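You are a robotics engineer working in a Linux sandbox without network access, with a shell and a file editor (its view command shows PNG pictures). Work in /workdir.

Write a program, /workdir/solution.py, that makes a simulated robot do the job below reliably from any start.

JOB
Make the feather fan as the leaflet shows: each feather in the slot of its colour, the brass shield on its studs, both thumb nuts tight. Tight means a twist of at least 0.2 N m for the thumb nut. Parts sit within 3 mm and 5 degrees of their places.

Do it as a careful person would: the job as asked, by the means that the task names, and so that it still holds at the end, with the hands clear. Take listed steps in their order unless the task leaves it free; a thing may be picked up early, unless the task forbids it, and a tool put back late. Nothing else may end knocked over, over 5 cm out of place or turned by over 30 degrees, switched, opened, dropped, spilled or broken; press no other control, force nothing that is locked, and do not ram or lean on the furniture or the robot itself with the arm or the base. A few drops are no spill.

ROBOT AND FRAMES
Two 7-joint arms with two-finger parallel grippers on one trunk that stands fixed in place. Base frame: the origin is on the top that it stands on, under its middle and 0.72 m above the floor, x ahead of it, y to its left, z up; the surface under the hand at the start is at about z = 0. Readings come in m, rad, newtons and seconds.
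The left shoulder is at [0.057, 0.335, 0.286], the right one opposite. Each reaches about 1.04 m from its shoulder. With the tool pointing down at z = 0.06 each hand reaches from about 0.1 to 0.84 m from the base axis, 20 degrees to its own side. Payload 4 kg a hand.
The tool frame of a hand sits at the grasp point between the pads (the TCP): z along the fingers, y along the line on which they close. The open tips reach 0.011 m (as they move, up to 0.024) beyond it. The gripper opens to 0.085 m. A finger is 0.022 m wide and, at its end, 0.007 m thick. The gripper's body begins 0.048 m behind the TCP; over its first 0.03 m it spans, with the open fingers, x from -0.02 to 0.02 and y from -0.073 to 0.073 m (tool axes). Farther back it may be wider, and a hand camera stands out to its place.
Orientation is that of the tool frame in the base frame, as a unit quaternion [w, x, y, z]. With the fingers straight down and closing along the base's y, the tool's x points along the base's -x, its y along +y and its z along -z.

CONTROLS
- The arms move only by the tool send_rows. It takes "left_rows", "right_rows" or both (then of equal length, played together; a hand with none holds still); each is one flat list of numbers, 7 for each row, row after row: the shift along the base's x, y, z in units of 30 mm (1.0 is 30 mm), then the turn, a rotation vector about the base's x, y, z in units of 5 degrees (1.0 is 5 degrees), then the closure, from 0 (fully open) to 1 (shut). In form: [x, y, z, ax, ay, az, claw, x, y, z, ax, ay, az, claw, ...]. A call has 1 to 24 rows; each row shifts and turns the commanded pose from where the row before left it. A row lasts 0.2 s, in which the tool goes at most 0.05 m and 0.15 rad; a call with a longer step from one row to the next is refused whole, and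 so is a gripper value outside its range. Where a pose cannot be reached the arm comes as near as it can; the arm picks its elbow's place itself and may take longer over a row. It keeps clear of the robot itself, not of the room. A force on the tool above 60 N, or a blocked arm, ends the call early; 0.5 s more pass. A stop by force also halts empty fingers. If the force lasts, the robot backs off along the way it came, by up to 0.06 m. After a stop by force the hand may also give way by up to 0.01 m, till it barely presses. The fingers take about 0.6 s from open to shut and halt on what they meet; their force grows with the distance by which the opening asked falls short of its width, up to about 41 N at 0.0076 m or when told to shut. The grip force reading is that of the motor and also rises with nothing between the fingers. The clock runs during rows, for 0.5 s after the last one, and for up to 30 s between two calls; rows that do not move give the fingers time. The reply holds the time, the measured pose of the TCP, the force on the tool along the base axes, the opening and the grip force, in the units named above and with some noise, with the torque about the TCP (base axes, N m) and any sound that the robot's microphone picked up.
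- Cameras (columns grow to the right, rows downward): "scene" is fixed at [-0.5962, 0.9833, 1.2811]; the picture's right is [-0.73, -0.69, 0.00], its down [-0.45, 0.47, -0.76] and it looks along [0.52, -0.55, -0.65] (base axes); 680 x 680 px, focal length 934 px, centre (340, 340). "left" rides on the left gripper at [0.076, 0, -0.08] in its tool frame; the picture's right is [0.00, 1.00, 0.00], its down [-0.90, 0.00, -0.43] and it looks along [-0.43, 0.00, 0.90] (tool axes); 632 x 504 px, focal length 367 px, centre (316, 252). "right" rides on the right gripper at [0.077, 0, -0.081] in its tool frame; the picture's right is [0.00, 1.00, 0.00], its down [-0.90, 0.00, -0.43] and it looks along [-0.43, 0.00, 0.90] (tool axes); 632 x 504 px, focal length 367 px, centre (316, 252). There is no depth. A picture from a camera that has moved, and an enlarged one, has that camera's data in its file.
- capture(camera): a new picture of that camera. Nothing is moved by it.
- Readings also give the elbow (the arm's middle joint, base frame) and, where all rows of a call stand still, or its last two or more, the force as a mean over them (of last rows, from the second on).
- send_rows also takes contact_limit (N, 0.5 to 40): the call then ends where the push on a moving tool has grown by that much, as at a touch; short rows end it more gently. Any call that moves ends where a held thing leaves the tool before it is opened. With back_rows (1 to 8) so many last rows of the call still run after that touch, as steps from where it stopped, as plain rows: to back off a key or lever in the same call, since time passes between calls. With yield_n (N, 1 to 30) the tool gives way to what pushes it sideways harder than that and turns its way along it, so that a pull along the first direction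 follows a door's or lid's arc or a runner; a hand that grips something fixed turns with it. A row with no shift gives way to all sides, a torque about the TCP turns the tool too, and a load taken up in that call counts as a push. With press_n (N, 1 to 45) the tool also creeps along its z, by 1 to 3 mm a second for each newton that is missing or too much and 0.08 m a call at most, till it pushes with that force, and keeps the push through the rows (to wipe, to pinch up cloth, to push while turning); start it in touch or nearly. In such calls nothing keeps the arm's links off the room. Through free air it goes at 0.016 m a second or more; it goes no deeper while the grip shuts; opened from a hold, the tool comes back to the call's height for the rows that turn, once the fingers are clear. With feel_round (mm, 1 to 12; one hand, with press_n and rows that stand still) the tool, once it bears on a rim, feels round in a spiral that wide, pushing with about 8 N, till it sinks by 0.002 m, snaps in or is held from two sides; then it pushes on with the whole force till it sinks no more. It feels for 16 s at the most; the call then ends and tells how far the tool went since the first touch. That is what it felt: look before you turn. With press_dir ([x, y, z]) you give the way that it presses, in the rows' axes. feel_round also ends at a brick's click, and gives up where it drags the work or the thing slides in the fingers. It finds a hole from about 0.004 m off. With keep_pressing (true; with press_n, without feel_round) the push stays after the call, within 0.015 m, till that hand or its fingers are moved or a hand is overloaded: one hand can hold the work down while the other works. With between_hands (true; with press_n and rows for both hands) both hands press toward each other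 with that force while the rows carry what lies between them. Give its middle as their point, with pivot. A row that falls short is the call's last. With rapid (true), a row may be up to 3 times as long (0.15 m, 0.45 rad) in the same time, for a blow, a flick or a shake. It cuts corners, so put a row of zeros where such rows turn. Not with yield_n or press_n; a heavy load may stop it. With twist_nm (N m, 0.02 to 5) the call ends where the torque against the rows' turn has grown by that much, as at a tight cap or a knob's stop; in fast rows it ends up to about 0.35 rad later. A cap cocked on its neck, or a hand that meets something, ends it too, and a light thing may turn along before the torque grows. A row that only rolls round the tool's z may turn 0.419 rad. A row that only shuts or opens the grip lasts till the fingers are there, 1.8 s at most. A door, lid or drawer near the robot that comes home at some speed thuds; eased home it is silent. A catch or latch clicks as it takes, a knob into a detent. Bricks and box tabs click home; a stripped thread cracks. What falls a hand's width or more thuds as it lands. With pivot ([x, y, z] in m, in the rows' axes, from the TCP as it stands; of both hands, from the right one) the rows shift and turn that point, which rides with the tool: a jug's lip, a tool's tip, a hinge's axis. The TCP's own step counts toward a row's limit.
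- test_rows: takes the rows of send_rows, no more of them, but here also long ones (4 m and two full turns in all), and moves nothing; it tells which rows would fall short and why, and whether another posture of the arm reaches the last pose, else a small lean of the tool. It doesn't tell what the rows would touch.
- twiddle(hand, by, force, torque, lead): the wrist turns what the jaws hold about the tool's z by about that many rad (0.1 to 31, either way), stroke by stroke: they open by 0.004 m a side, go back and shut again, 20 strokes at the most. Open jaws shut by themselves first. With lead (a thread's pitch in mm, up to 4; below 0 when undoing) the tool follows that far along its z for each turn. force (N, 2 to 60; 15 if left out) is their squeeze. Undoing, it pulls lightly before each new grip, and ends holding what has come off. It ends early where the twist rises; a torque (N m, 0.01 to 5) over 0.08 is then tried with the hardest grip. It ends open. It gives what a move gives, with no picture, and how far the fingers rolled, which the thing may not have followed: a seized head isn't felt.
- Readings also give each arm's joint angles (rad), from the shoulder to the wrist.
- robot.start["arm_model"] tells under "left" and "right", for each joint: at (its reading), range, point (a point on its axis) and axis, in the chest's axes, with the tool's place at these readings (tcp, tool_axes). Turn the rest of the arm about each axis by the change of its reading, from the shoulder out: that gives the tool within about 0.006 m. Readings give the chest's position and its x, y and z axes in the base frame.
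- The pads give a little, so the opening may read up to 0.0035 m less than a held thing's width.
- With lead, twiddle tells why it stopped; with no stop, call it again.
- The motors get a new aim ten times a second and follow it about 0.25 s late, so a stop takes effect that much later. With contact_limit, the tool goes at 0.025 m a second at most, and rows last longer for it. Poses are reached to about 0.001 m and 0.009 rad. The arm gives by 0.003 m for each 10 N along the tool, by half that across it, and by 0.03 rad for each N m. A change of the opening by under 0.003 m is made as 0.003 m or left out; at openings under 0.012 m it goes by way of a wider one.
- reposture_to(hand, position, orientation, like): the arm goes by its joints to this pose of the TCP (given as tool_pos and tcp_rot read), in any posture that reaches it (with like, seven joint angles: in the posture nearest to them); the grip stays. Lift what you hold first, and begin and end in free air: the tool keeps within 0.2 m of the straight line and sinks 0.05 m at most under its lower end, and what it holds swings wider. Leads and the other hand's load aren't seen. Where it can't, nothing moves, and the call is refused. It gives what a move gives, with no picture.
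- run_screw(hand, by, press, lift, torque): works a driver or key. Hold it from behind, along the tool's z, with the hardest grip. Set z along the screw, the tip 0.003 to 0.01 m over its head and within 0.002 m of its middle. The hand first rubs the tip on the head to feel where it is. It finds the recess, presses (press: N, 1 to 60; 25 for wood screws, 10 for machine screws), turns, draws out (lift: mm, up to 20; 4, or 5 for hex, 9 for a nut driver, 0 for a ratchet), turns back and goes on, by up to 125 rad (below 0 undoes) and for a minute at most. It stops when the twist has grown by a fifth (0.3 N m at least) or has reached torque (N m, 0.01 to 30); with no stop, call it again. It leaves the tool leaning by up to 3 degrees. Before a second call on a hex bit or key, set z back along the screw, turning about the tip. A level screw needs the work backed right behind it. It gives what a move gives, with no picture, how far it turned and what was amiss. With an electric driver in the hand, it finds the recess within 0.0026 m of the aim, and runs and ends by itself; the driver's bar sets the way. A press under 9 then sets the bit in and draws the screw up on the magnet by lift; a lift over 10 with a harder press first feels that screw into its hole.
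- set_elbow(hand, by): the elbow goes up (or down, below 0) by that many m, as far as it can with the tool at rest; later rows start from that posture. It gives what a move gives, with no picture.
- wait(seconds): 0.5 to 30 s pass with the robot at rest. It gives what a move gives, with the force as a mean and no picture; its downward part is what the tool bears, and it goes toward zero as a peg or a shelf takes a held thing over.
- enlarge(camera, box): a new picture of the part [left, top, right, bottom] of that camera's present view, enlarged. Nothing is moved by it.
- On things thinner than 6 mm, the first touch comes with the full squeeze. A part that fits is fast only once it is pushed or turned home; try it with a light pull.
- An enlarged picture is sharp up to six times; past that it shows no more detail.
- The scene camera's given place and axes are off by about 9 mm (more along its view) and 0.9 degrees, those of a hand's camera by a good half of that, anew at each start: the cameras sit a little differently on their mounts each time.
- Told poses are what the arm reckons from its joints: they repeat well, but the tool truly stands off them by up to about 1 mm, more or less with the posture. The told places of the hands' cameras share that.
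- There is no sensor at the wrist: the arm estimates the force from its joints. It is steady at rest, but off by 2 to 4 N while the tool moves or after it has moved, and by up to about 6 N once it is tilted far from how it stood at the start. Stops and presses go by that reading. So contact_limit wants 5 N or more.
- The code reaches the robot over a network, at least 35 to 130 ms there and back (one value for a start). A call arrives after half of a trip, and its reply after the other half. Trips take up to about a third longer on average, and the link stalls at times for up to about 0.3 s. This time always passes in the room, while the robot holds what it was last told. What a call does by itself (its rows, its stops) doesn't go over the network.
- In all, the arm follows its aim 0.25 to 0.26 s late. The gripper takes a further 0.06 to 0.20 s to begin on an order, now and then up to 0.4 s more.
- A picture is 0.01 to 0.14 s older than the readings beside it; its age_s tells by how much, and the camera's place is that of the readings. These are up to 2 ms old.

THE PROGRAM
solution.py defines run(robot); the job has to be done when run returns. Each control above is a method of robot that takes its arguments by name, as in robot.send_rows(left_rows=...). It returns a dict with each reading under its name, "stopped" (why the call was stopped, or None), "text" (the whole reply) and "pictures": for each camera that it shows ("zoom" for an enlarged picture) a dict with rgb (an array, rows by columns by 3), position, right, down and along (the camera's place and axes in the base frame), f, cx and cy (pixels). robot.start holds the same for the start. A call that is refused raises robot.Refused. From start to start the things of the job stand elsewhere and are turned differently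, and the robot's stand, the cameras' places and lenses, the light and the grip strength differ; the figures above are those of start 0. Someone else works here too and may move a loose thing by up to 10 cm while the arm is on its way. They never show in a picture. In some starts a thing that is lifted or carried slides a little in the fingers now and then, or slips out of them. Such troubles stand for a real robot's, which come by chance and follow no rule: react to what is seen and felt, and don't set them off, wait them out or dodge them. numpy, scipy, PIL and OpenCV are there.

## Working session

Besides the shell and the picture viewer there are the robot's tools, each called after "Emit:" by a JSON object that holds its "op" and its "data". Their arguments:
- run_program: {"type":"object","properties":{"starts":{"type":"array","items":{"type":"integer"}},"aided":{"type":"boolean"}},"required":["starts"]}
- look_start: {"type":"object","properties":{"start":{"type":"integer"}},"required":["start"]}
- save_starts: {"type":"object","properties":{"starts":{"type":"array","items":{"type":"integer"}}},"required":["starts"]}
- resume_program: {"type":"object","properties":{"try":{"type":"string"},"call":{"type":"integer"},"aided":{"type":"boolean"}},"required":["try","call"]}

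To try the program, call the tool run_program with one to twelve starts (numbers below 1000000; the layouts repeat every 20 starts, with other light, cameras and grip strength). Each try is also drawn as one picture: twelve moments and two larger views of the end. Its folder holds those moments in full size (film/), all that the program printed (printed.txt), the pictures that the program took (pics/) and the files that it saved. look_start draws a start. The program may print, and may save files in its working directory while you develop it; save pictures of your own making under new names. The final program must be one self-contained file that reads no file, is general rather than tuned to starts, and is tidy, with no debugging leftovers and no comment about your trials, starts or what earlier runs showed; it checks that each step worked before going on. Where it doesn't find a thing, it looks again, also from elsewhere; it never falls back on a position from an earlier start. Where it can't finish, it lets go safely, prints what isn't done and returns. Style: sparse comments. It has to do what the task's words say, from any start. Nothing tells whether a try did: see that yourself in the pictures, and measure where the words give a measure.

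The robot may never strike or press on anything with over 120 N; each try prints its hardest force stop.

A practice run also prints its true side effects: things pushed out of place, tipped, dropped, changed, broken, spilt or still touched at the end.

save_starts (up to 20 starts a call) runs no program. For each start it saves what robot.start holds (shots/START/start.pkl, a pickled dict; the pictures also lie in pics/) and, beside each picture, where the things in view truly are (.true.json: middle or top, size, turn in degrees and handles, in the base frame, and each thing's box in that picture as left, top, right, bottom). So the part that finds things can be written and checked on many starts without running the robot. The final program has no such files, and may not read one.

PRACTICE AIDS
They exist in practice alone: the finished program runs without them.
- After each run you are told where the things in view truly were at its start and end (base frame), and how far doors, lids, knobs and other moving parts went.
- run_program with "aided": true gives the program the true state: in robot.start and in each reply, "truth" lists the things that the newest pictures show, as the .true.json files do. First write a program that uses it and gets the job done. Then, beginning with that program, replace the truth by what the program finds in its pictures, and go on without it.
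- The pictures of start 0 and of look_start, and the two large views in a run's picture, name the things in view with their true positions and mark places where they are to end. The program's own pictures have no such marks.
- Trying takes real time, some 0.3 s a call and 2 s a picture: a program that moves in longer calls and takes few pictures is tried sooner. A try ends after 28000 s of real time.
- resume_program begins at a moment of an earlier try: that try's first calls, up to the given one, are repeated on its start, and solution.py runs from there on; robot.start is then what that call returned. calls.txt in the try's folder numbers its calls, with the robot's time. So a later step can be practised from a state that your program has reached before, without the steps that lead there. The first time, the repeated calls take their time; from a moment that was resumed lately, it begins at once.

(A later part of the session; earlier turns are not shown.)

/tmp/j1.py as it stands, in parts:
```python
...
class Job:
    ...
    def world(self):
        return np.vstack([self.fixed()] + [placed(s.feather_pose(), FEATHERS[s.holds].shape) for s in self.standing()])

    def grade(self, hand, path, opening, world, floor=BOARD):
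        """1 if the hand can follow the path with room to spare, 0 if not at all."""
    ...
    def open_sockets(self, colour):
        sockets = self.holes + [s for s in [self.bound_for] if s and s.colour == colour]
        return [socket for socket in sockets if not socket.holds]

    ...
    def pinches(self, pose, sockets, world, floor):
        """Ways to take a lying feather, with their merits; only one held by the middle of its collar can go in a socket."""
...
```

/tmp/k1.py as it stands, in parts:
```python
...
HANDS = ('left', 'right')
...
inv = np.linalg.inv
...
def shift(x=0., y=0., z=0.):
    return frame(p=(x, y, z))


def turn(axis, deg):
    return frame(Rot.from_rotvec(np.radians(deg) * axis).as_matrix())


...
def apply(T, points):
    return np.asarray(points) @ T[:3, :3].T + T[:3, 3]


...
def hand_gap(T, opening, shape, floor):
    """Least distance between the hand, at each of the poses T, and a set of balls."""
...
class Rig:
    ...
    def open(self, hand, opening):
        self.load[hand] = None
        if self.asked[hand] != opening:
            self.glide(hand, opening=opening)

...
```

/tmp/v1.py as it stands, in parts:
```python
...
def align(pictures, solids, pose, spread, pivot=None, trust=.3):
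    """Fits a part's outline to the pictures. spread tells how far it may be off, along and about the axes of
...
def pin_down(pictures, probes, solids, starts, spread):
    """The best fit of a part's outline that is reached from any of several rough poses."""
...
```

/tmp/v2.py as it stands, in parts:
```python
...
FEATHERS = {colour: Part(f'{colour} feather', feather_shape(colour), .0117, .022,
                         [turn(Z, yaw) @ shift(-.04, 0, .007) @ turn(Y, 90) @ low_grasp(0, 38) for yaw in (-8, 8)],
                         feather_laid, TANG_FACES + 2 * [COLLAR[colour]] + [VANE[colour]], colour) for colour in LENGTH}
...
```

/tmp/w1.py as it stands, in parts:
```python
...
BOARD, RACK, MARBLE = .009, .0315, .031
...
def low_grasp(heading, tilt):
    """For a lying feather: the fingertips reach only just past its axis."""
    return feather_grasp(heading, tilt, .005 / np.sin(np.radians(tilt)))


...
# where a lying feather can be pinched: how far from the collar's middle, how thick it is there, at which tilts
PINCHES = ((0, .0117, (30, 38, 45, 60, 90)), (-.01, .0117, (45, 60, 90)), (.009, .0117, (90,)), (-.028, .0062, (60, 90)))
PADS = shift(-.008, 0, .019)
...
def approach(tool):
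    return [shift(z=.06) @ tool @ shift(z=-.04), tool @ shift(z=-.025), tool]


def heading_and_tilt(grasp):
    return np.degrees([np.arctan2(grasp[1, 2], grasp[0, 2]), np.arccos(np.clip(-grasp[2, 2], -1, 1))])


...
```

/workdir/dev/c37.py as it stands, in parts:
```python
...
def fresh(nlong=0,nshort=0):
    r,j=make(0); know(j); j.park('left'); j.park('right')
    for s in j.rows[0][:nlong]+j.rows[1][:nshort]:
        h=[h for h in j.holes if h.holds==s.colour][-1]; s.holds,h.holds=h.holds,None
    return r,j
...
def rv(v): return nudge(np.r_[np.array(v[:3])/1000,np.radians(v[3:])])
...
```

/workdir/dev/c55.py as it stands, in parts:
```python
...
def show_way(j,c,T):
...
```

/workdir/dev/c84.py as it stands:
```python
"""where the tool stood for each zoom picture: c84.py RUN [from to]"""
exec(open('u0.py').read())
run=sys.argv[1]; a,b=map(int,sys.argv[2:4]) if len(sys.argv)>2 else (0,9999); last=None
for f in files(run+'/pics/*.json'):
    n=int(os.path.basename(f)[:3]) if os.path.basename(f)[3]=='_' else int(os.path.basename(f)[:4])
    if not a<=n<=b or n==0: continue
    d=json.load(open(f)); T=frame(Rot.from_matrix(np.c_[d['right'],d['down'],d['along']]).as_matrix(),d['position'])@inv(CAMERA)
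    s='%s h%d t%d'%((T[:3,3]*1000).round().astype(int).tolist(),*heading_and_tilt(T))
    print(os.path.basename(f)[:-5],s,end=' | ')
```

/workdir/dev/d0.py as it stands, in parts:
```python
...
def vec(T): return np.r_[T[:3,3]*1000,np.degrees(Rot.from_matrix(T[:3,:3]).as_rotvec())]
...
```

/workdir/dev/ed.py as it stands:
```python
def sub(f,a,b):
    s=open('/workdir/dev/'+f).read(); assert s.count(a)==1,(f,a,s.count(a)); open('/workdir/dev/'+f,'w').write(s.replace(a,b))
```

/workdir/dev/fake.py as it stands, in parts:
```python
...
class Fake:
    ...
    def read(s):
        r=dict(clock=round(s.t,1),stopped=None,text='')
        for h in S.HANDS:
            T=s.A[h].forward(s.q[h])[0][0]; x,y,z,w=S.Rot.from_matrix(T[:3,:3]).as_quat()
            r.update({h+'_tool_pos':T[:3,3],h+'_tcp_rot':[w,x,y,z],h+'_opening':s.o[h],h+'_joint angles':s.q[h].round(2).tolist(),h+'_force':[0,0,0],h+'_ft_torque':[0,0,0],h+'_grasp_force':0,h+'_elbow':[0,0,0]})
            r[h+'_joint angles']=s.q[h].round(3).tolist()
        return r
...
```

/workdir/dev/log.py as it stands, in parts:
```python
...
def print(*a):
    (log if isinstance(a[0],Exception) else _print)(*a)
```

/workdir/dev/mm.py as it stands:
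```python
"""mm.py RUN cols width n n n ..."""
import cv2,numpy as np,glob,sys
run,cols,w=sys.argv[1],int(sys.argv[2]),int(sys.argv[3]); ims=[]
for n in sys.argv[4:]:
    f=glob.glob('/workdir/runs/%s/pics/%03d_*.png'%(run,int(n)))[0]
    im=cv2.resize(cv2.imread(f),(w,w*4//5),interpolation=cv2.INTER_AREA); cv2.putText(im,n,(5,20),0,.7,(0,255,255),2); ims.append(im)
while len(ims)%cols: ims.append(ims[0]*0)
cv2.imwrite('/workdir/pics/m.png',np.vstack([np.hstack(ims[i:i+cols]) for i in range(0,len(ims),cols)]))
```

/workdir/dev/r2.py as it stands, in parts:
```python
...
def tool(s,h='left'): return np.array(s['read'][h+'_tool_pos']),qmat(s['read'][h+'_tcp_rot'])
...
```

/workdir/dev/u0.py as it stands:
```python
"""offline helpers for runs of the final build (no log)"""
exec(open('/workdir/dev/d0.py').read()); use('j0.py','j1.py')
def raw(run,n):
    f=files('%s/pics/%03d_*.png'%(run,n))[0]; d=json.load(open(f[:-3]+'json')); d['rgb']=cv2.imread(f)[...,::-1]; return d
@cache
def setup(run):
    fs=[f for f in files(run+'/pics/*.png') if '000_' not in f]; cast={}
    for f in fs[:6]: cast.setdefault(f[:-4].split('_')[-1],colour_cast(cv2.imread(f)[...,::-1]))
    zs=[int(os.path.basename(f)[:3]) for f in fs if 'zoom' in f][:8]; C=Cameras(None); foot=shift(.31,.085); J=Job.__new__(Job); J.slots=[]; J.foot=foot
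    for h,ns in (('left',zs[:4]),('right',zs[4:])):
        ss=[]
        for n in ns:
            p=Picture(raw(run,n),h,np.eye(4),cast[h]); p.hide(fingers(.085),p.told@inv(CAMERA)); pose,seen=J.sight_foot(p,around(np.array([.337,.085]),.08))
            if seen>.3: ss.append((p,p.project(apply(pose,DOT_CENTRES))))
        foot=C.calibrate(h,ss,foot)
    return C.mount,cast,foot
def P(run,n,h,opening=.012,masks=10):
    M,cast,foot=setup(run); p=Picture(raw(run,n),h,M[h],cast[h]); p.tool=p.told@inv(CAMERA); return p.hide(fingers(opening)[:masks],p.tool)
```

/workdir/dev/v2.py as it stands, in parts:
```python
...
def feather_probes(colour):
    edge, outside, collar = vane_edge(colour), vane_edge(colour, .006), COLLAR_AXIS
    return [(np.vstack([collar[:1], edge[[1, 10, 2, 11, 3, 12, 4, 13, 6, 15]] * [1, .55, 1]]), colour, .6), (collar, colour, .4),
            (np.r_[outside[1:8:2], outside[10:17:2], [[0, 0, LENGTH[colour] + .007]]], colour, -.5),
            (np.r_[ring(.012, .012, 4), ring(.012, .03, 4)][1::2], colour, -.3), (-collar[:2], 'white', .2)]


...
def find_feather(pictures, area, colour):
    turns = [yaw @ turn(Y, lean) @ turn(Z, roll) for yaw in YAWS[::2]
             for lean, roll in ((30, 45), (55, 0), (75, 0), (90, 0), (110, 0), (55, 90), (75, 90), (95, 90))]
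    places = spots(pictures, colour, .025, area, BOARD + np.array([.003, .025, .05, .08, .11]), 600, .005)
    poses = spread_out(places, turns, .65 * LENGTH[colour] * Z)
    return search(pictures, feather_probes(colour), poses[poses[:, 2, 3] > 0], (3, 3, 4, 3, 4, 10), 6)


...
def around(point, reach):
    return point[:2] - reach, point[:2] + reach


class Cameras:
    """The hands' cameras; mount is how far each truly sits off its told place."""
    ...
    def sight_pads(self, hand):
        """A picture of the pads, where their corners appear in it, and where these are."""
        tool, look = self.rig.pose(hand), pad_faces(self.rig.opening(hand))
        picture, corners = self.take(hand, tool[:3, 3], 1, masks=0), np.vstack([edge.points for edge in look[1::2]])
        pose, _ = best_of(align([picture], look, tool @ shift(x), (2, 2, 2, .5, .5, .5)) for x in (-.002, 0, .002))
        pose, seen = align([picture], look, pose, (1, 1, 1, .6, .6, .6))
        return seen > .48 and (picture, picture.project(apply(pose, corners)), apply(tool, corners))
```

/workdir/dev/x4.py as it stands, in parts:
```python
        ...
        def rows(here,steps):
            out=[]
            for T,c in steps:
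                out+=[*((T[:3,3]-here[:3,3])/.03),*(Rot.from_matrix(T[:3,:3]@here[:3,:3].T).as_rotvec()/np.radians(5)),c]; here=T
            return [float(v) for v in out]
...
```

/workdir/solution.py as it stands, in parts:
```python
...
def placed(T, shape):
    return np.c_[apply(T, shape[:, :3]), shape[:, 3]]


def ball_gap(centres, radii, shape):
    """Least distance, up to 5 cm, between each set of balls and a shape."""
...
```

```bash
cd /workdir/dev; python - <<'EOF'
from ed import sub
sub('v2.py','return seen > .48 and','return seen > .44 and')
EOF
cat ../runs/040_start230/printed.txt; ls ../runs/040_start230/film; cat c55.py; cat c37.py; cat c54.py
```

```text
the green feather slipped in the left hand
the blue feather slipped in the left hand
the left hand does not get to the blue feather
a blue feather lies out of reach
a blue feather lies out of reach
the left hand does not get to the blue feather
a blue feather lies out of reach
the left hand does not get to the blue feather
the left hand does not get to the blue feather
a blue feather lies out of reach
a blue feather lies out of reach
a blue feather lies out of reach
a blue feather lies out of reach
the left hand does not get to the blue feather
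a blue feather lies out of reach
Not done: the short feathers, the shield, putting on the first thumb nut, tightening the first thumb nut, putting on the second thumb nut, tightening the second thumb nut
00_0s.png
01_52s.png
02_92s.png
03_187s.png
04_286s.png
05_408s.png
06_577s.png
07_793s.png
08_1047s.png
09_1301s.png
10_1530s.png
11_1748s.png
exec(open('/workdir/dev/c37.py').read().split("which=")[0])
def show_way(j,c,T):
    world=j.world(); t=time.time(); ways=list(j.pinches(T,[],world,BOARD))
    if ways:
        w=max(ways,key=lambda w:w[0]); return 'pinch n=%d g%.2f w%.4f %s %.0fs'%(len(ways),w[0]/.3,w[3],w[1],time.time()-t)
    got=[]; go=j.go; gl=j.rig.glide; j.go=lambda h,p,*a:got.append((h,p)); j.rig.glide=lambda *a,**k:True
    ok=j.push(T,world,BOARD); j.go=go; j.rig.glide=gl
    if not ok: return 'STUCK %.0fs'%(time.time()-t)
    h,p=got[0]; mv=(p[-1]-p[1])[:3,3]; T2=shift(*mv-.003*unit(mv))@T
    return 'push %s %s off-axis %.0f then %s %.0fs'%(h,mv[:2]*1000,np.degrees(np.arccos(-T[:3,2]@unit(mv))),len(list(j.pinches(T2,[],world,BOARD))),time.time()-t)
if sys.argv[1]=='rec':
    for nl,ns,c,v in ((6,4,'yellow',[349.5,249.0,16.5,-42.8,-96.6,-111.6]),(5,0,'red',[366.6,259.5,15.4,-76.2,63.5,102.7]),(5,0,'red',[359.9,258.2,16.9,-81.1,62.4,75.6]),(6,0,'yellow',[285.3,-182.1,17.7,81.2,66.7,-81.0]),(6,0,'yellow',[379.0,-225.6,16.2,99.0,29.8,-125.7]),(6,4,'white',[322.4,325.8,18.8,-80.1,-67.5,-78.4]),(6,1,'blue',[354.2,374.1,16.5,-77.7,30.3,27.5]),(0,0,'red',[341.7,336.1,15.4,64.1,66.5,-87.2]),(5,0,'red',[341.7,336.1,15.4,64.1,66.5,-87.2]),(0,0,'red',[308.9,403.7,43.,109.4,48.4,-87.9])):
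        r,j=fresh(nl,ns)
        if any(h.holds==c for h in j.holes): lost(j,c)
        print(nl,ns,c,v[:3],show_way(j,c,rv(v)))
else:
    rng=np.random.default_rng(1); r,j=fresh(6,5); world=j.world(); n=0
    while n<40:
        T=shift(rng.uniform(.24,.44),rng.choice([-1,1])*rng.uniform(.18,.42),.0155)@turn(Z,rng.uniform(0,360))@turn(Y,93); sh=placed(T,FEATHERS['blue'].shape)
        if ball_gap([sh[:,:3]*[1,1,0]+.0255*Z],sh[:,3],world)[0]<0 or np.abs(sh[:,1]).max()>.45 or ball_gap([sh[:8,:3]+.01*Z],sh[:8,3],world)[0]>.014: continue
        n+=1; print((T[:2,3]*1000).round(),round(np.degrees(np.arctan2(T[1,2],T[0,2]))),show_way(j,'blue',T))
exec(open('/workdir/dev/dry.py').read().split("if __name__")[0])
import pickle,re
P.pose=np.eye(4)
def fresh(nlong=0,nshort=0):
    r,j=make(0); know(j); j.park('left'); j.park('right')
    for s in j.rows[0][:nlong]+j.rows[1][:nshort]:
        h=[h for h in j.holes if h.holds==s.colour][-1]; s.holds,h.holds=h.holds,None
    return r,j
S.Job.follow_foot=lambda s:None; S.find_hole=lambda ps,pose:pose
def rv(v): return nudge(np.r_[np.array(v[:3])/1000,np.radians(v[3:])])
def lost(j,c): h=[h for h in j.holes if h.holds==c][0]; h.holds=None
def flat_after(T):
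    yaw=np.degrees(np.arctan2(T[1,2],T[0,2])); return shift(*T[:2,3],.015)@turn(Z,yaw)@turn(Y,92)
which=sys.argv[1]
if which=='lay':
  for colour,hand,g,w in (('green','left',feather_grasp(195,30),.0029),('red','left',feather_grasp(-105,42),.0117),('white','right',low_grasp(15,90),.0117),('green','right',low_grasp(75,60),.0117)):
    r,j=fresh(2) if colour!='white' else fresh(6,2); lost(j,colour); t=time.time()
    j.go(hand,[shift(.3,.05*SIDE[hand],.25)@pointing(0,20)]); r.want=r.o[hand]=w; j.rig.asked[hand]=0; j.rig.state=r.read()
    L=j.rig.load[hand]=Load(FEATHERS[colour],inv(g),w); L.shelved=True
    j.set_down(hand,L); T=j.held(hand); print(colour,hand,'laid',S.vec(T),'axis',T[:3,2]*10,'roll',T[2,1],round(time.time()-t))
    j.rig.load[hand]=None; j.let_go(); r.want=.0117; t=time.time()
    j.pick_up(colour,flat_after(T)); print('   missing',j.missing(),round(time.time()-t))
if which=='drag':
    r,j=fresh(6,1); lost(j,'blue'); t=time.time(); T=rv([354.2,374.1,16.5,-77.7,30.3,27.5]); r.want=.0117
    print(j.pick_up('blue',T),j.last_place,j.missing(),round(time.time()-t))
    T[:2,3]+=j.last_place[:2]-apply(T,.0145*Z)[:2]; print(j.pick_up('blue',T),j.last_place,j.missing(),round(time.time()-t))
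    r,j=fresh(0); lost(j,'red'); t=time.time(); T=rv([341.7,336.1,15.4,64.1,66.5,-87.2])
    j.recover=lambda c:j.pick_up(c,T if not j.hand or 1 else T)
    print(j.persist(j.fill,j.rows[0]),j.missing(),[s.holds for s in j.rows[0]],round(time.time()-t))
if which=='brass':
    for v in ([256.3,-36.8,31.8,16.5,-.2,-4.9],[262.9,7.4,44.5,18,1.5,-11.9],[221.4,22.2,19.2,.5,-28,0],[215,-280,17,0,0,12],[205,-300,17,0,0,-10]):
        r,j=fresh(6,5); j.loose['shield']=[rv(v)]; r.want=.018; t=time.time(); S.DEV['job']=j
        for k in range(3):
            try: j.fit_shield(); print(v,'ok',k,round(time.time()-t)); break
            except Mishap as e:
                print('  ',e)
                if not j.hand or not j.rig.load[j.hand]: break
                h=j.hand; L=j.rig.load[h]; j.set_down(h,L); T=j.held(h); j.rig.load[h]=None; j.let_go(); j.loose['shield']=[T]; print('   laid',S.vec(T))
    for v in ([267,51,47],[260,224,22],[230,60,22],[300,-50,22],[295,110,47],[330,340,22]):
        r,j=fresh(6,5); j.loose['shield']=[]; j.fitted.append((SHIELD,SHIELD_SEAT)); j.loose['thumb nut']=[rv(v+[0,0,0])]; r.want=.0254; j.sight_nut=lambda *a:0.; t=time.time()
        try: j.start_nut(1); print(v,'ok',round(time.time()-t))
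        except Mishap as e: print(v,e)

if which=='map':
    for nl,ns in ((2,0),(6,2)):
        r,j=fresh(nl,ns); world=j.world(); part=FEATHERS['white' if ns else 'green']
        for yaw in range(90,271,30):
            o=[]
            for x in (.25,.29,.33,.37):
                o.append(' '.join(''.join(h[0] if all(j.grade(h,approach(shift(x,y,BOARD)@turn(Z,yaw)@T),.018,world)>.6 for T in part.retakes) else '.' for h in HANDS) for y in (-.16,-.13,-.1,-.07,.25,.3,.35)))
            print(nl,ns,yaw,' | '.join(o))
exec(open('d0.py').read())
import re
def ex_at(run,t):
    for l in open('/workdir/runs/%s/log.txt'%run):
        m=re.match(r' *([\d.]+) +align (\d+) examine',l)
        if m and abs(float(m[1])-t)<.2: return recs(run,int(m[2]))[0]
if __name__=='__main__':
    rs=[ex_at(*a) for a in (('025_start74',1604.9),('025_start75',730.0),('025_start75',1541.6),('025_start76',607.8),('025_start76',1071.6),('025_start78',952.0),('025_start77',1203.5),('025_start77',1243.3),('025_start77',1264.4))]
    for r in rs: print(r['f'][-22:],'%.2f'%r['seen'],vec(r['out']).round(1).tolist()); r['ps']=r['ps'][:1]
    show(rs,3,.7,1.2)
```

```bash
cd /workdir/dev; python c84.py 040_start230 560 900 | tr '|' '\n' | head -70; tail -3 ../runs/040_start230/calls.txt
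```

```text
562_zoom [363, -104, 219] h60 t5 
 567_zoom [430, -27, 113] h-122 t53 
 577_zoom [329, 85, 258] h179 t22 
 581_right [433, -126, 259] h-179 t22 
 583_right [432, 34, 258] h179 t22 
 585_right [326, -47, 264] h170 t0 
 587_zoom [424, -34, 232] h-179 t21 
 589_zoom [344, 69, 282] h-60 t4 
 592_zoom [363, -104, 217] h58 t4 
 595_zoom [329, 86, 258] h-179 t21 
 598_right [382, -184, 259] h179 t22 
 600_right [382, -23, 258] h179 t21 
 602_right [275, -104, 264] h-72 t0 
 604_zoom [424, -34, 232] h179 t22 
 606_zoom [344, 69, 283] h-61 t5 
 610_zoom [363, -104, 218] h57 t4 
 615_zoom [420, -20, 111] h-110 t55 
 625_zoom [329, 85, 258] h-179 t22 
 628_right [428, -120, 259] h179 t22 
 630_right [428, 40, 258] h-179 t22 
 633_right [322, -40, 264] h-145 t0 
 636_zoom [424, -34, 233] h-179 t21 
 638_zoom [344, 69, 283] h-59 t4 
 641_zoom [363, -104, 218] h58 t4 
 645_zoom [420, -25, 117] h-112 t48 
 655_zoom [329, 85, 259] h-179 t22 
 658_right [426, -127, 258] h179 t21 
 660_right [427, 34, 258] h-179 t21 
 662_right [319, -47, 264] h119 t0 
 664_zoom [424, -34, 233] h-179 t21 
 666_zoom [344, 69, 283] h-59 t5 
 669_zoom [364, -103, 218] h59 t5 
 672_zoom [329, 86, 258] h-179 t21 
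 675_right [382, -183, 259] h179 t21 
 677_right [381, -22, 259] h-179 t21 
 679_right [275, -103, 264] h178 t0 
 681_zoom [423, -34, 233] h179 t21 
 683_zoom [343, 69, 284] h-60 t4 
 686_zoom [363, -104, 219] h60 t4 
 690_zoom [329, 85, 258] h-179 t22 
 693_right [381, -184, 259] h-179 t21 
 695_right [381, -23, 258] h-179 t21 
 697_right [274, -103, 264] h142 t0 
 699_zoom [423, -34, 233] h179 t21 
 701_zoom [343, 69, 283] h-61 t4 
 704_zoom [362, -104, 218] h57 t4 
 707_zoom [328, 85, 258] h-179 t21 
 710_right [381, -184, 258] h179 t22 
 712_right [381, -23, 258] h-179 t22 
 714_right [274, -104, 264] h171 t0 
 716_zoom [423, -34, 233] h179 t22 
 718_zoom [343, 69, 284] h-61 t4 
 721_zoom [362, -104, 219] h57 t4 
 725_zoom [329, 85, 258] h-179 t22 
 728_right [381, -184, 259] h179 t22 
 730_right [381, -23, 259] h-179 t22 
 732_right [274, -103, 265] h-40 t0 
 734_zoom [423, -33, 233] h-179 t21 
 736_zoom [343, 69, 284] h-61 t5 
 739_zoom [362, -104, 219] h60 t5 
 743_zoom [421, -25, 117] h-113 t49 
 753_zoom [329, 85, 259] h179 t22 
 756_right [427, -126, 258] h179 t21 
 758_right [428, 34, 259] h-179 t21 
 760_right [321, -45, 264] h-29 t0 
 762_zoom [424, -34, 234] h179 t21 
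 764_zoom [344, 69, 284] h-59 t4 
 767_zoom [363, -104, 218] h60 t4 
 708 1726.8 s reposture_to
709 1726.9 s enlarge
710 1748.1 s reposture_to
```

```bash
cd /workdir/dev; python mm.py 040_start230 3 632 581 587 589 567 615 645
```

```text
(no output)
```

View /workdir/pics/m.png

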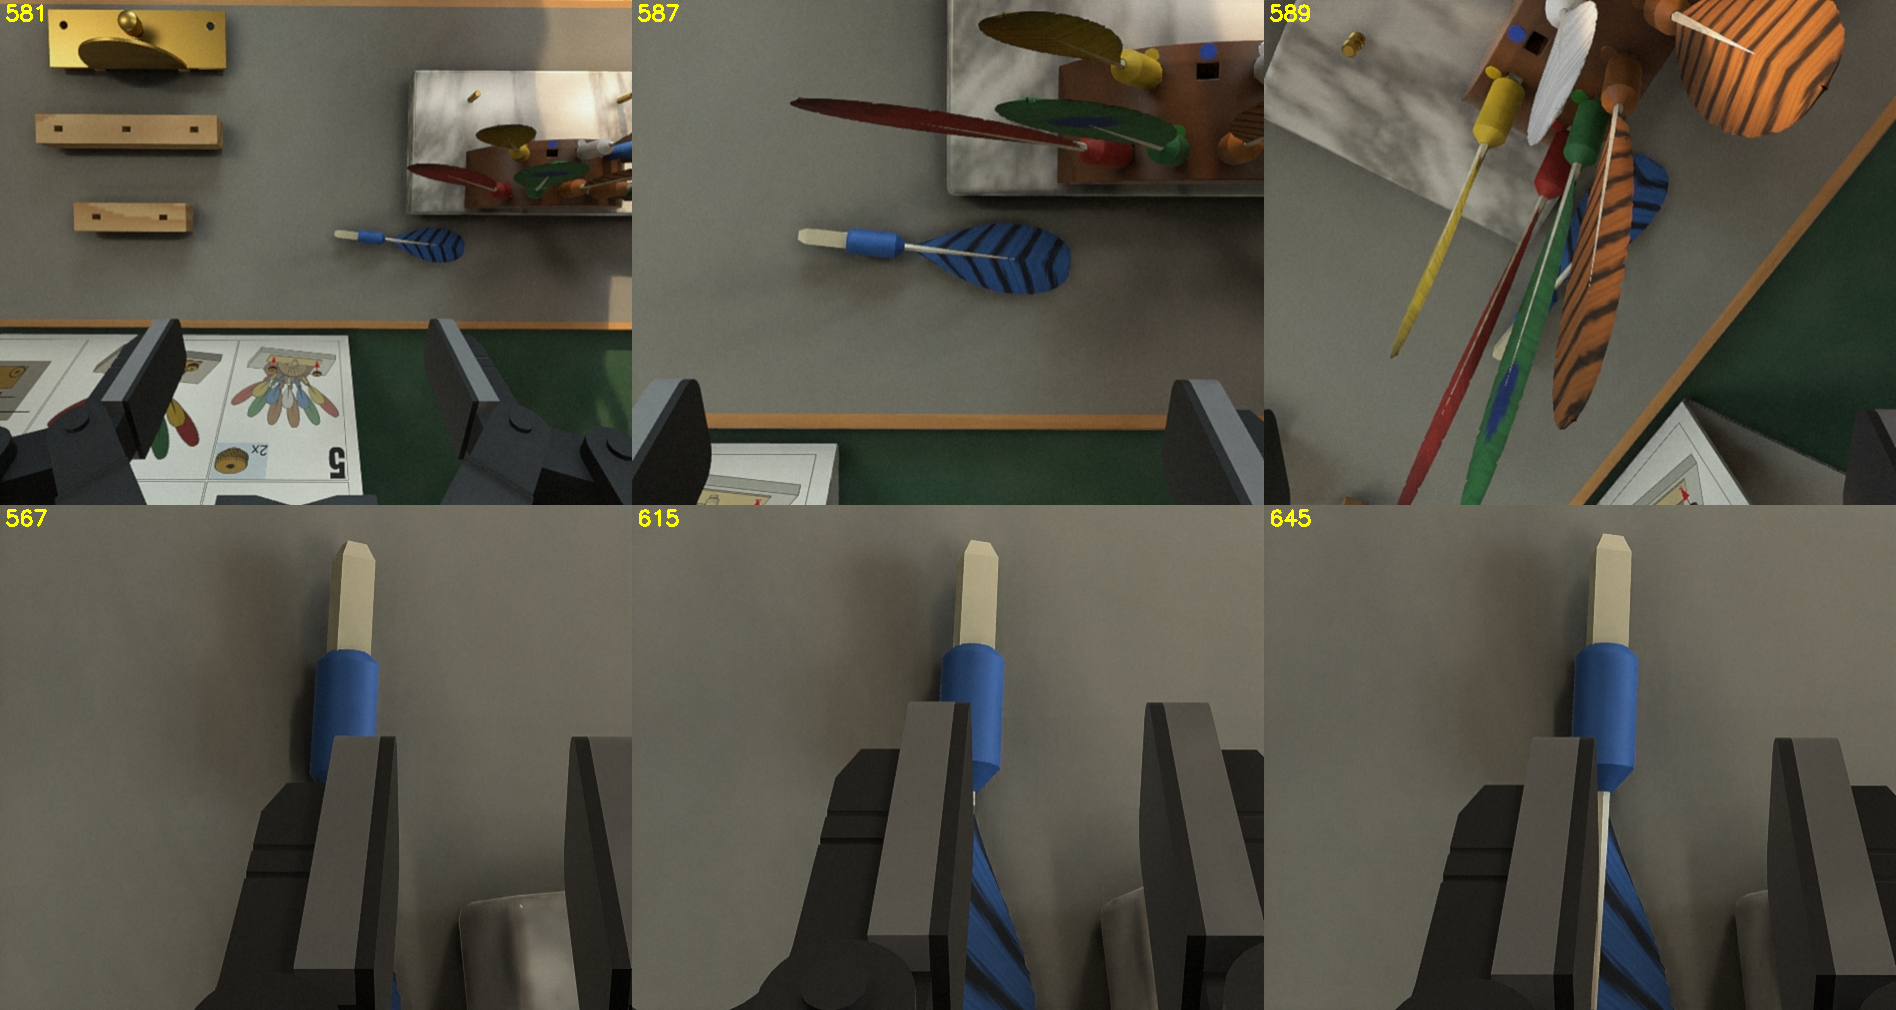

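```bash
cd /workdir/dev; cat dry.py; cat > c110.py <<'EOF'
exec(open('u0.py').read())
run='040_start230'; colour='blue'
for ns in ((587,589,592),(604,606,610),(636,638,641),(664,666,669)):
    ps=[P(run,n,'right',.085) for n in ns]; middle=np.array([.4,-.03,.015])
    found=find_feather(ps,around(middle,.1),colour)[:4]
    starts=[T@turn(Z,roll) for _,T in found[:2] for roll in range(0,180,30)]
    pose,seen=pin_down(ps,feather_probes(colour),FEATHERS[colour].look,starts,(3,3,3,3,3,6))
    print(ns,vec(pose).round(1).tolist(),seen,'collar',apply(pose,.015*Z)*1000,'y axis',pose[:3,1],'z axis',pose[:3,2])
    if ns[0] in (604,636):
        p=P(run,{604:615,636:645}[ns[0]],'left',.02); T,s=align([p],FEATHERS[colour].look,pose,(1.5,1.5,1.5,1,1,2),pose@shift(z=.03)); print('  close',apply(T,.015*Z)*1000,s,'tool z',p.tool[:3,2],'tool y',p.tool[:3,1], heading_and_tilt(inv(pose)@p.tool))
EOF
python c110.py; sed -n '520,545p' ../runs/040_start230/calls.txt | tr '\n' ';'
```

```text
"""Dry run of the motions with ideal perception."""
import os; os.environ['OMP_NUM_THREADS']='1';os.environ['OPENBLAS_NUM_THREADS']='1'
import sys,time,numpy as np
os.makedirs('/tmp/f',exist_ok=True); os.chdir('/tmp/f')
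sys.path[:0]=['/workdir','/workdir/dev']; import solution as S; from fake import Fake
from solution import *
class F2(Fake):
    want=.0117
    def send_rows(s,**k):
        r=Fake.send_rows(s,**k)
        for h in HANDS:
            if h+'_rows' in k: s.o[h]=max(.085*(1-k[h+'_rows'][-1]),s.want if k[h+'_rows'][-1]==1 else 0)
        return s.read()
class P:
    def __init__(s,h): s.hand=h
    def hide(s,*a): return s
def make(n):
    r=F2(n); S.Cameras.take=lambda self,h,*a,**k:P(h); S.share=lambda *a:1; S.align=lambda ps,so,pose,*a:(pose,.6)
    j=Job(Spy(r))
    return r,j
def know(j):
    j.move_foot(shift(.31,.085)); j.loose={SHIELD.name:[shift(.209,-.29,.017)],NUT.name:[shift(.215,y,.022) for y in (.27,.34)]}
    j.holes=[Socket(shift(x,y,RACK),holds=c) for x,y,c in [(.3,.265,'brown'),(.3,.327,'red'),(.3,.389,'red'),(.38,.295,'brown'),(.38,.357,'green'),(.38,.419,'green'),(.3,-.235,'blue'),(.3,-.297,'yellow'),(.3,-.359,'blue'),(.38,-.265,'yellow'),(.38,-.327,'white')]]
    j.surveyed=True
if __name__=='__main__':
    r,j=make(int(sys.argv[1])); t=time.time()
    print([len(j.look_over(*o)) for o in OVERVIEWS],r.t)
    top=np.array([.337,.085,.075])
    for h in HANDS: print(h,[len(list(j.views(h,[(top,*v,.27)],.2))) for v in ((0,-22),(0,12),(-50,0),(50,0),(-90,0),(90,0))],r.t)
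    know(j)
    for row in j.rows: j.fill(row); print(r.t,time.time()-t)
    r.want=.018; j.fit_shield(); r.want=.0254; j.sight_nut=lambda *a:0.
    for n in (0,1): j.start_nut(n); j.tighten()
    j.withdraw(); print(r.t,time.time()-t)
    import resource; print('MB',resource.getrusage(resource.RUSAGE_SELF).ru_maxrss/1000)
520 1210.1 s send_rows;521 1213.1 s send_rows;522 1217.6 s reposture_to;523 1222.0 s reposture_to;524 1229.6 s reposture_to;525 1232.1 s reposture_to;526 1232.2 s enlarge;527 1233.8 s reposture_to;528 1235.7 s reposture_to;529 1235.8 s capture;530 1237.6 s reposture_to;531 1237.7 s capture;532 1240.6 s reposture_to;533 1240.7 s capture;534 1246.9 s reposture_to;535 1247.0 s enlarge;536 1252.0 s reposture_to;537 1252.1 s enlarge;538 1255.9 s reposture_to;539 1258.8 s reposture_to;540 1258.9 s enlarge;541 1270.4 s reposture_to;542 1272.4 s reposture_to;543 1272.5 s enlarge;544 1275.0 s reposture_to;545 1276.4 s reposture_to;Traceback (most recent call last):
  File "/workdir/dev/c110.py", line 4, in <module>
    ps=[P(run,n,'right',.085) for n in ns]; middle=np.array([.4,-.03,.015])
        ~^^^^^^^^^^^^^^^^^^^^
  File "<string>", line 18, in P
  File "<string>", line 15, in setup
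  File "v2.py", line 185, in calibrate
    if pads := self.sight_pads(hand):
               ~~~~~~~~~~~~~~~^^^^^^
  File "v2.py", line 192, in sight_pads
    tool, look = self.rig.pose(hand), pad_faces(self.rig.opening(hand))
                 ^^^^^^^^^^^^^
AttributeError: 'NoneType' object has no attribute 'pose'
```

```bash
cd /workdir/dev; python - <<'EOF'
from ed import sub
sub('u0.py',"C=Cameras(None); foot","C=Cameras(None); C.sight_pads=lambda h:None; foot")
EOF
python c110.py; sed -n '484,521p' ../runs/040_start230/calls.txt | tr '\n' ';'; sed -n '558,578p' ../runs/040_start230/calls.txt | tr '\n' ';'
```

```text
(587, 589, 592) [397.0, -84.4, 14.5, -66.1, 74.2, 63.1] 0.37070954 collar [398.734 -69.522  13.859] y axis [-0.993  0.117 -0.002] z axis [ 0.117  0.992 -0.045]
(604, 606, 610) [396.8, -84.6, 14.4, -62.0, 78.7, 67.7] 0.3502211 collar [398.675 -69.774  13.793] y axis [-0.986  0.128  0.111] z axis [ 0.124  0.991 -0.039]
  close [397.235 -70.737  15.035] 0.6078688 tool z [-0.284 -0.769 -0.573] tool y [-0.94   0.104  0.326] [10.72  39.149]
(636, 638, 641) [397.0, -84.4, 14.6, -65.6, 74.5, 63.6] 0.36773837 collar [398.8   -69.543  13.983] y axis [-0.993  0.118  0.008] z axis [ 0.118  0.992 -0.042]
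  close [396.612 -70.521  16.702] 0.569601 tool z [-0.29  -0.692 -0.661] tool y [-0.946  0.105  0.305] [16.158 46.134]
(664, 666, 669) [396.9, -84.6, 15.0, -65.6, 74.8, 63.7] 0.36340114 collar [398.666 -69.694  14.325] y axis [-0.993  0.118  0.012] z axis [ 0.118  0.992 -0.044]
484 1096.2 s capture;485 1098.7 s reposture_to;486 1098.8 s capture;487 1109.9 s reposture_to;488 1119.7 s reposture_to;489 1119.8 s enlarge;490 1124.6 s reposture_to;491 1124.7 s enlarge;492 1128.5 s reposture_to;493 1131.4 s reposture_to;494 1131.5 s enlarge;495 1143.8 s reposture_to;496 1145.5 s reposture_to;497 1145.5 s enlarge;498 1147.4 s reposture_to;499 1149.7 s reposture_to;500 1149.8 s capture;501 1151.7 s reposture_to;502 1151.8 s capture;503 1154.3 s reposture_to;504 1154.5 s capture;505 1162.2 s reposture_to;506 1162.3 s enlarge;507 1167.4 s reposture_to;508 1167.5 s enlarge;509 1171.7 s reposture_to;510 1174.3 s reposture_to;511 1174.4 s enlarge;512 1192.3 s reposture_to;513 1193.7 s send_rows;514 1196.9 s reposture_to;515 1202.3 s reposture_to;516 1202.4 s enlarge;517 1204.6 s send_rows;518 1207.7 s send_rows;519 1209.2 s send_rows;520 1210.1 s send_rows;521 1213.1 s send_rows;558 1319.1 s reposture_to;559 1319.9 s send_rows;560 1325.4 s reposture_to;561 1330.7 s reposture_to;562 1330.8 s enlarge;563 1333.0 s send_rows;564 1335.5 s send_rows;565 1337.0 s send_rows;566 1337.8 s send_rows;567 1340.8 s send_rows;568 1345.8 s reposture_to;569 1350.1 s reposture_to;570 1357.7 s reposture_to;571 1360.8 s reposture_to;572 1361.0 s enlarge;573 1362.7 s reposture_to;574 1364.6 s reposture_to;575 1364.7 s capture;576 1366.7 s reposture_to;577 1366.8 s capture;578 1369.7 s reposture_to;
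```

```bash
cd /workdir/dev; ./build.sh log.py >/dev/null; cat > c111.py <<'EOF'
exec(open('/workdir/dev/c37.py').read().split("which=")[0])
r,j=fresh(6,5); j.rows[1][1].holds=None; world=j.world()
for v in ([397.0, -84.4, 14.5, -66.1, 74.2, 63.1],[396.8, -84.6, 14.4, -62.0, 78.7, 67.7],[397.0, -84.4, 14.6, -65.6, 74.5, 63.6],[396.9, -84.6, 15.0, -65.6, 74.8, 63.7]):
    T=rv(v); t=time.time(); ways=list(j.pinches(T,j.open_sockets('blue'),world,BOARD)); print(len(ways),round(time.time()-t))
    for w in sorted(ways,key=lambda w:-w[0])[:4]:
        tool=T@w[2]; print('  %.2f'%w[0],w[1],heading_and_tilt(w[2]),w[3],bool(w[4]),'floor gap %.1f'%(1000*hand_gap(tool,w[3]+.0075,world[:0],BOARD)[0]),'world gap %.1f'%(1000*hand_gap(tool,w[3]+.0075,world,-1)[0]),tool[:3,1]*100)
EOF
python c111.py; ./build.sh; cat build.sh
```

```text
0 1
0 0
0 1
2 1
  0.03 left [15. 60.] 0.0062 False floor gap -1.7 world gap 3.6 [-95.4  12.5  27.1]
  0.03 right [15. 60.] 0.0062 False floor gap -1.7 world gap 3.6 [-95.4  12.5  27.1]
1793 /workdir/solution.py
#!/bin/sh
# build.sh [extra dev files]: without arguments gives the final program
cd /workdir/dev; cat k1.py w1.py v1.py v2.py j0.py j1.py "$@" > /workdir/solution.py; python -m pyflakes /workdir/solution.py 2>/dev/null; python -c "import ast;ast.parse(open('/workdir/solution.py').read())"; wc -l /workdir/solution.py
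```

```bash
cd /workdir/dev; python - <<'EOF'
from ed import sub
sub('w1.py','''    """For a lying feather: the fingertips reach only just past its axis."""
''','''    """For a lying feather: the fingertips reach only just past its axis. Past 90 they come from the tang's side."""
    if tilt > 90:
        return shift(z=.03) @ turn(X, 180) @ low_grasp(heading, 180 - tilt)
''')
sub('w1.py','''PINCHES = ((0, .0117, (30, 38, 45, 60, 90)), (-.01, .0117, (45, 60, 90)), (.009, .0117, (90,)), (-.028, .0062, (60, 90)))''',
'''PINCHES = ((0, .0117, (30, 38, 45, 60, 90, 105, 120, 135, 150)), (-.01, .0117, (45, 60, 90)), (.009, .0117, (90, 120, 135)),
           (-.028, .0062, (60, 90)))''')
EOF
./build.sh log.py; cp ../solution.py /tmp/sol_new.py; cat old/src040/{k1,w1,v1,v2,j0,j1}.py log.py > /tmp/sol_old.py; ./build.sh
cat > c112.py <<'EOF'
"""which flat-lying feathers can be taken: c112.py old|new SEED N"""
import sys,importlib.util,os
os.environ['OMP_NUM_THREADS']='1';os.environ['OPENBLAS_NUM_THREADS']='1'; os.makedirs('/tmp/f',exist_ok=True); os.chdir('/tmp/f')
spec=importlib.util.spec_from_file_location('solution','/tmp/sol_%s.py'%sys.argv[1]); m=importlib.util.module_from_spec(spec); sys.modules['solution']=m; spec.loader.exec_module(m)
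exec(open('/workdir/dev/c55.py').read().split("if sys.argv")[0])
rng=np.random.default_rng(int(sys.argv[2])); states={}; n=0
while n<int(sys.argv[3]):
    nl,ns=[(2,0),(4,0),(6,0),(6,2),(6,5)][rng.integers(5)]
    if (nl,ns) not in states:
        r,j=fresh(0,0)
        for s in sorted(j.rows[0],key=lambda s:-abs(s.angle))[:nl]+sorted(j.rows[1],key=lambda s:-abs(s.angle))[:ns]:
            h=[h for h in j.holes if h.holds==s.colour][0]; s.holds,h.holds=h.holds,None
        states[nl,ns]=j
    j=states[nl,ns]; j.pushes=[]; world=j.world(); c='red' if nl<6 else 'blue'; up=rng.random()<.2
    x,y=(rng.uniform(.25,.31),rng.uniform(-.03,.2)) if up else (rng.uniform(.17,.47),rng.uniform(-.25,.32))
    T=shift(x,y,.0155+.022*up)@turn(Z,rng.uniform(0,360))@turn(Y,93); sh=placed(T,FEATHERS[c].shape)
    if ball_gap([sh[:,:3]*[1,1,0]+(.0255+.022*up)*Z],sh[:,3],world)[0]<0 or up and not(.25<apply(T,.04*Z)[0]<.37 and abs(apply(T,.04*Z)[1]-.085)<.115): continue
    n+=1; print(n,nl,ns,(apply(T,.015*Z)*1000).round(),round(np.degrees(np.arctan2(T[1,2],T[0,2]))),show_way(j,c,T),flush=True)
EOF
(timeout 560 python c112.py old 1 150 > /tmp/mc_old.txt 2>&1 &); timeout 560 python c112.py new 1 150 > /tmp/mc_new.txt 2>&1; for f in old new; do echo $f $(wc -l < /tmp/mc_$f.txt) stuck $(grep -c STUCK /tmp/mc_$f.txt) push $(grep -c push /tmp/mc_$f.txt) weak $(grep -c "g0\.[0-3]" /tmp/mc_$f.txt); done; grep "STUCK\|push\|g0\.[0-3]" /tmp/mc_new.txt
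```

```text
1909 /workdir/solution.py
1796 /workdir/solution.py
old 5 stuck 0 push 0 weak 0
new 5 stuck 0 push 0 weak 0
```

```bash
cat /tmp/mc_new.txt; cd /workdir/dev; cat > /tmp/prof.py <<'EOF'
import cProfile,sys,signal
def stop(*a): raise KeyboardInterrupt
signal.signal(signal.SIGALRM,stop); signal.alarm(60)
sys.argv=['c112.py','new','1','150']
import faulthandler; faulthandler.dump_traceback_later(50)
exec(open('/workdir/dev/c112.py').read())
EOF
python /tmp/prof.py 2>&1 | head -30
```

```text
Traceback (most recent call last):
  File "/workdir/dev/c112.py", line 18, in <module>
    n+=1; print(n,nl,ns,(apply(T,.015*Z)*1000).round(),round(np.degrees(np.arctan2(T[1,2],T[0,2]))),show_way(j,c,T),flush=True)
          ~~~~~^^^^^^^^^^^^^^^^^^^^^^^^^^^^^^^^^^^^^^^^^^^^^^^^^^^^^^^^^^^^^^^^^^^^^^^^^^^^^^^^^^^^^^^^^^^^^^^^^^^^^^^^^^^^^^^^
TypeError: print() got an unexpected keyword argument 'flush'
Traceback (most recent call last):
  File "/tmp/prof.py", line 6, in <module>
    exec(open('/workdir/dev/c112.py').read())
    ~~~~^^^^^^^^^^^^^^^^^^^^^^^^^^^^^^^^^^^^^
  File "<string>", line 18, in <module>
TypeError: print() got an unexpected keyword argument 'flush'
```

```bash
cd /workdir/dev; sed -i 's/,flush=True)/)/' c112.py
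(timeout 560 python -u c112.py old 1 200 > /tmp/mc_old.txt 2>&1 &); timeout 560 python -u c112.py new 1 200 > /tmp/mc_new.txt 2>&1; for f in old new; do echo $f $(wc -l < /tmp/mc_$f.txt) stuck $(grep -c STUCK /tmp/mc_$f.txt) push $(grep -c push /tmp/mc_$f.txt) weak $(grep -c "g0\.[0-3]" /tmp/mc_$f.txt); done; grep "STUCK\|push\|g0\.[0-3]" /tmp/mc_new.txt
```

```text
old 200 stuck 5 push 10 weak 10
new 200 stuck 5 push 9 weak 10
2 2 0 [335. -77.  15.] -76 pinch n=2 g0.28 w0.0062 left 0s
4 6 5 [380. -89.  15.] 175 pinch n=6 g0.38 w0.0117 right 1s
18 4 0 [385. 226.  15.] -22 STUCK 1s
21 6 5 [300. 156.  37.] 122 push right [-18.9  70.5] off-axis 163 then 12 2s
48 6 5 [409.  51.  15.] 81 pinch n=3 g0.28 w0.0062 left 1s
51 6 5 [392. -49.  15.] -165 pinch n=4 g0.27 w0.0062 left 1s
58 6 0 [234. 175.  15.] -106 push right [-13.7  51.2] off-axis 31 then 10 2s
59 6 5 [300.  84.  37.] 98 STUCK 3s
65 6 5 [230. -23.  15.] -101 push left [-26.5  45.9] off-axis 41 then 8 1s
68 2 0 [302. 124.  37.] 77 pinch n=4 g0.39 w0.0062 left 1s
80 4 0 [396. -61.  15.] -87 pinch n=1 g0.28 w0.0062 right 1s
86 4 0 [395.  60.  15.] 66 push left [  9.8 -36.7] off-axis 39 then 5 2s
88 6 2 [364. -93.  15.] 43 pinch n=2 g0.27 w0.0062 left 1s
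102 6 5 [353. 256.  15.] -27 STUCK 1s
106 4 0 [392. 254.  15.] 39 push left [-11.5 -19.9] off-axis 22 then 0 2s
122 2 0 [278. 228.  15.] 146 STUCK 2s
138 2 0 [303.  28.  37.] -91 pinch n=6 g0.38 w0.0062 left 1s
142 6 2 [291. 162.  37.] 112 push right [-18.9  70.5] off-axis 172 then 18 2s
143 6 0 [246. 213.  15.] -151 pinch n=2 g0.28 w0.0062 right 1s
144 4 0 [ 322. -201.   15.] 5 push left [-16.3  16.3] off-axis 50 then 6 1s
169 6 2 [303. 127.  37.] 107 STUCK 2s
174 2 0 [ 281. -206.   15.] 17 pinch n=2 g0.27 w0.0062 left 1s
179 2 0 [391. 204.  15.] -65 push left [-9.8 36.7] off-axis 10 then 0 2s
197 2 0 [ 197. -198.   15.] 142 push left [70.5 18.9] off-axis 53 then 4 1s
```

```bash
cd /workdir/dev; diff <(sed 's/ [0-9]*s$//; s/n=[0-9]*//; s/left\|right//' /tmp/mc_old.txt) <(sed 's/ [0-9]*s$//; s/n=[0-9]*//; s/left\|right//' /tmp/mc_new.txt) | grep '^[<>]' | head -40; ./build.sh log.py; cat > c113.py <<'EOF'
exec(open('/workdir/dev/c37.py').read().split("which=")[0])
r,j=fresh(6,5); j.rows[1][1].holds=None; world=j.world()
T=rv([397.0, -84.4, 14.5, -66.1, 74.2, 63.1])
for tilt in (90,105,120,135,150):
  for heading in (0,180):
    g=low_grasp(heading,tilt); tool=T@g
    if tool[2,2]<0: print(tilt,heading,tool[:3,2],'floor %.1f world'%(1000*hand_gap(tool,.0177,world[:0],BOARD)[0]),1000*hand_gap(approach(tool),.0177,world,-1),[round(j.grade(h,approach(tool),.0177,world),2) for h in HANDS])
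EOF
python c113.py; ./build.sh
```

```text
< 1 6 0 [208. 305.  15.] 112 pinch  g0.67 w0.0117 
> 1 6 0 [208. 305.  15.] 112 pinch  g0.94 w0.0117 
< 4 6 5 [380. -89.  15.] 175 pinch  g0.27 w0.0062 
> 4 6 5 [380. -89.  15.] 175 pinch  g0.38 w0.0117 
< 6 6 0 [ 402. -179.   15.] -65 pinch  g0.70 w0.0117 
< 7 6 0 [ 411. -155.   15.] -71 pinch  g1.00 w0.0062 
< 8 4 0 [ 245. -139.   15.] -130 pinch  g0.70 w0.0117 
< 9 6 2 [ 444. -163.   15.] 174 pinch  g0.73 w0.0117 
< 10 4 0 [213. -22.  15.] 114 pinch  g0.71 w0.0117 
< 11 2 0 [273. -14.  37.] 94 pinch  g0.71 w0.0117 
< 12 6 2 [191. 121.  15.] 137 pinch  g0.70 w0.0117 
> 6 6 0 [ 402. -179.   15.] -65 pinch  g0.94 w0.0117 
> 7 6 0 [ 411. -155.   15.] -71 pinch  g0.94 w0.0117 
> 8 4 0 [ 245. -139.   15.] -130 pinch  g0.94 w0.0117 
> 9 6 2 [ 444. -163.   15.] 174 pinch  g0.94 w0.0117 
> 10 4 0 [213. -22.  15.] 114 pinch  g0.94 w0.0117 
> 11 2 0 [273. -14.  37.] 94 pinch  g1.00 w0.0117 
> 12 6 2 [191. 121.  15.] 137 pinch  g0.94 w0.0117 
< 14 6 5 [ 369. -166.   15.] 135 pinch  g0.73 w0.0117 
< 15 2 0 [465. 177.  15.] -75 pinch  g0.71 w0.0117 
> 14 6 5 [ 369. -166.   15.] 135 pinch  g0.94 w0.0117 
> 15 2 0 [465. 177.  15.] -75 pinch  g0.94 w0.0117 
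< 17 6 2 [231. 298.  15.] -87 pinch  g0.71 w0.0117 
> 17 6 2 [231. 298.  15.] -87 pinch  g0.78 w0.0117 
< 19 6 5 [270.  61.  37.] 34 pinch  g0.65 w0.0117 
< 20 6 5 [190. 227.  15.] 22 pinch  g0.71 w0.0117 
< 21 6 5 [300. 156.  37.] 122 push  [-18.9  70.5] off-axis 163 then 5
< 22 6 5 [259. 256.  15.] 151 pinch  g0.58 w0.0117 
< 23 2 0 [186. 100.  15.] -138 pinch  g0.70 w0.0117 
< 24 6 0 [ 410. -208.   15.] 139 pinch  g0.73 w0.0117 
> 19 6 5 [270.  61.  37.] 34 pinch  g0.89 w0.0117 
> 20 6 5 [190. 227.  15.] 22 pinch  g0.94 w0.0117 
> 21 6 5 [300. 156.  37.] 122 push  [-18.9  70.5] off-axis 163 then 12
> 22 6 5 [259. 256.  15.] 151 pinch  g0.94 w0.0117 
> 23 2 0 [186. 100.  15.] -138 pinch  g0.94 w0.0117 
> 24 6 0 [ 410. -208.   15.] 139 pinch  g0.86 w0.0117 
< 26 6 5 [ 360. -208.   15.] 19 pinch  g0.71 w0.0117 
< 27 4 0 [271.  88.  37.] -70 pinch  g0.75 w0.0117 
< 28 2 0 [231. 209.  15.] 100 pinch  g0.58 w0.0117 
< 29 6 5 [ 246. -149.   15.] 175 pinch  g0.73 w0.0117 
1909 /workdir/solution.py
90 0 [-0. -0. -1.] floor -0.0 world [ -6.9 -15.2 -12.1] [0, 0]
105 0 [ 0.   0.2 -1. ] floor 0.8 world [ -3.6  -8.4 -11.5] [0, 0]
120 0 [ 0.1  0.5 -0.9] floor 0.7 world [12.2 -9.9 -9.9] [0, 0]
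135 0 [ 0.1  0.7 -0.7] floor 0.5 world [30.   8.9 -9.7] [0, 0]
150 0 [ 0.1  0.8 -0.5] floor 0.2 world [30.  30.  20.9] [np.float64(0.0), np.float64(0.55)]
1796 /workdir/solution.py
```

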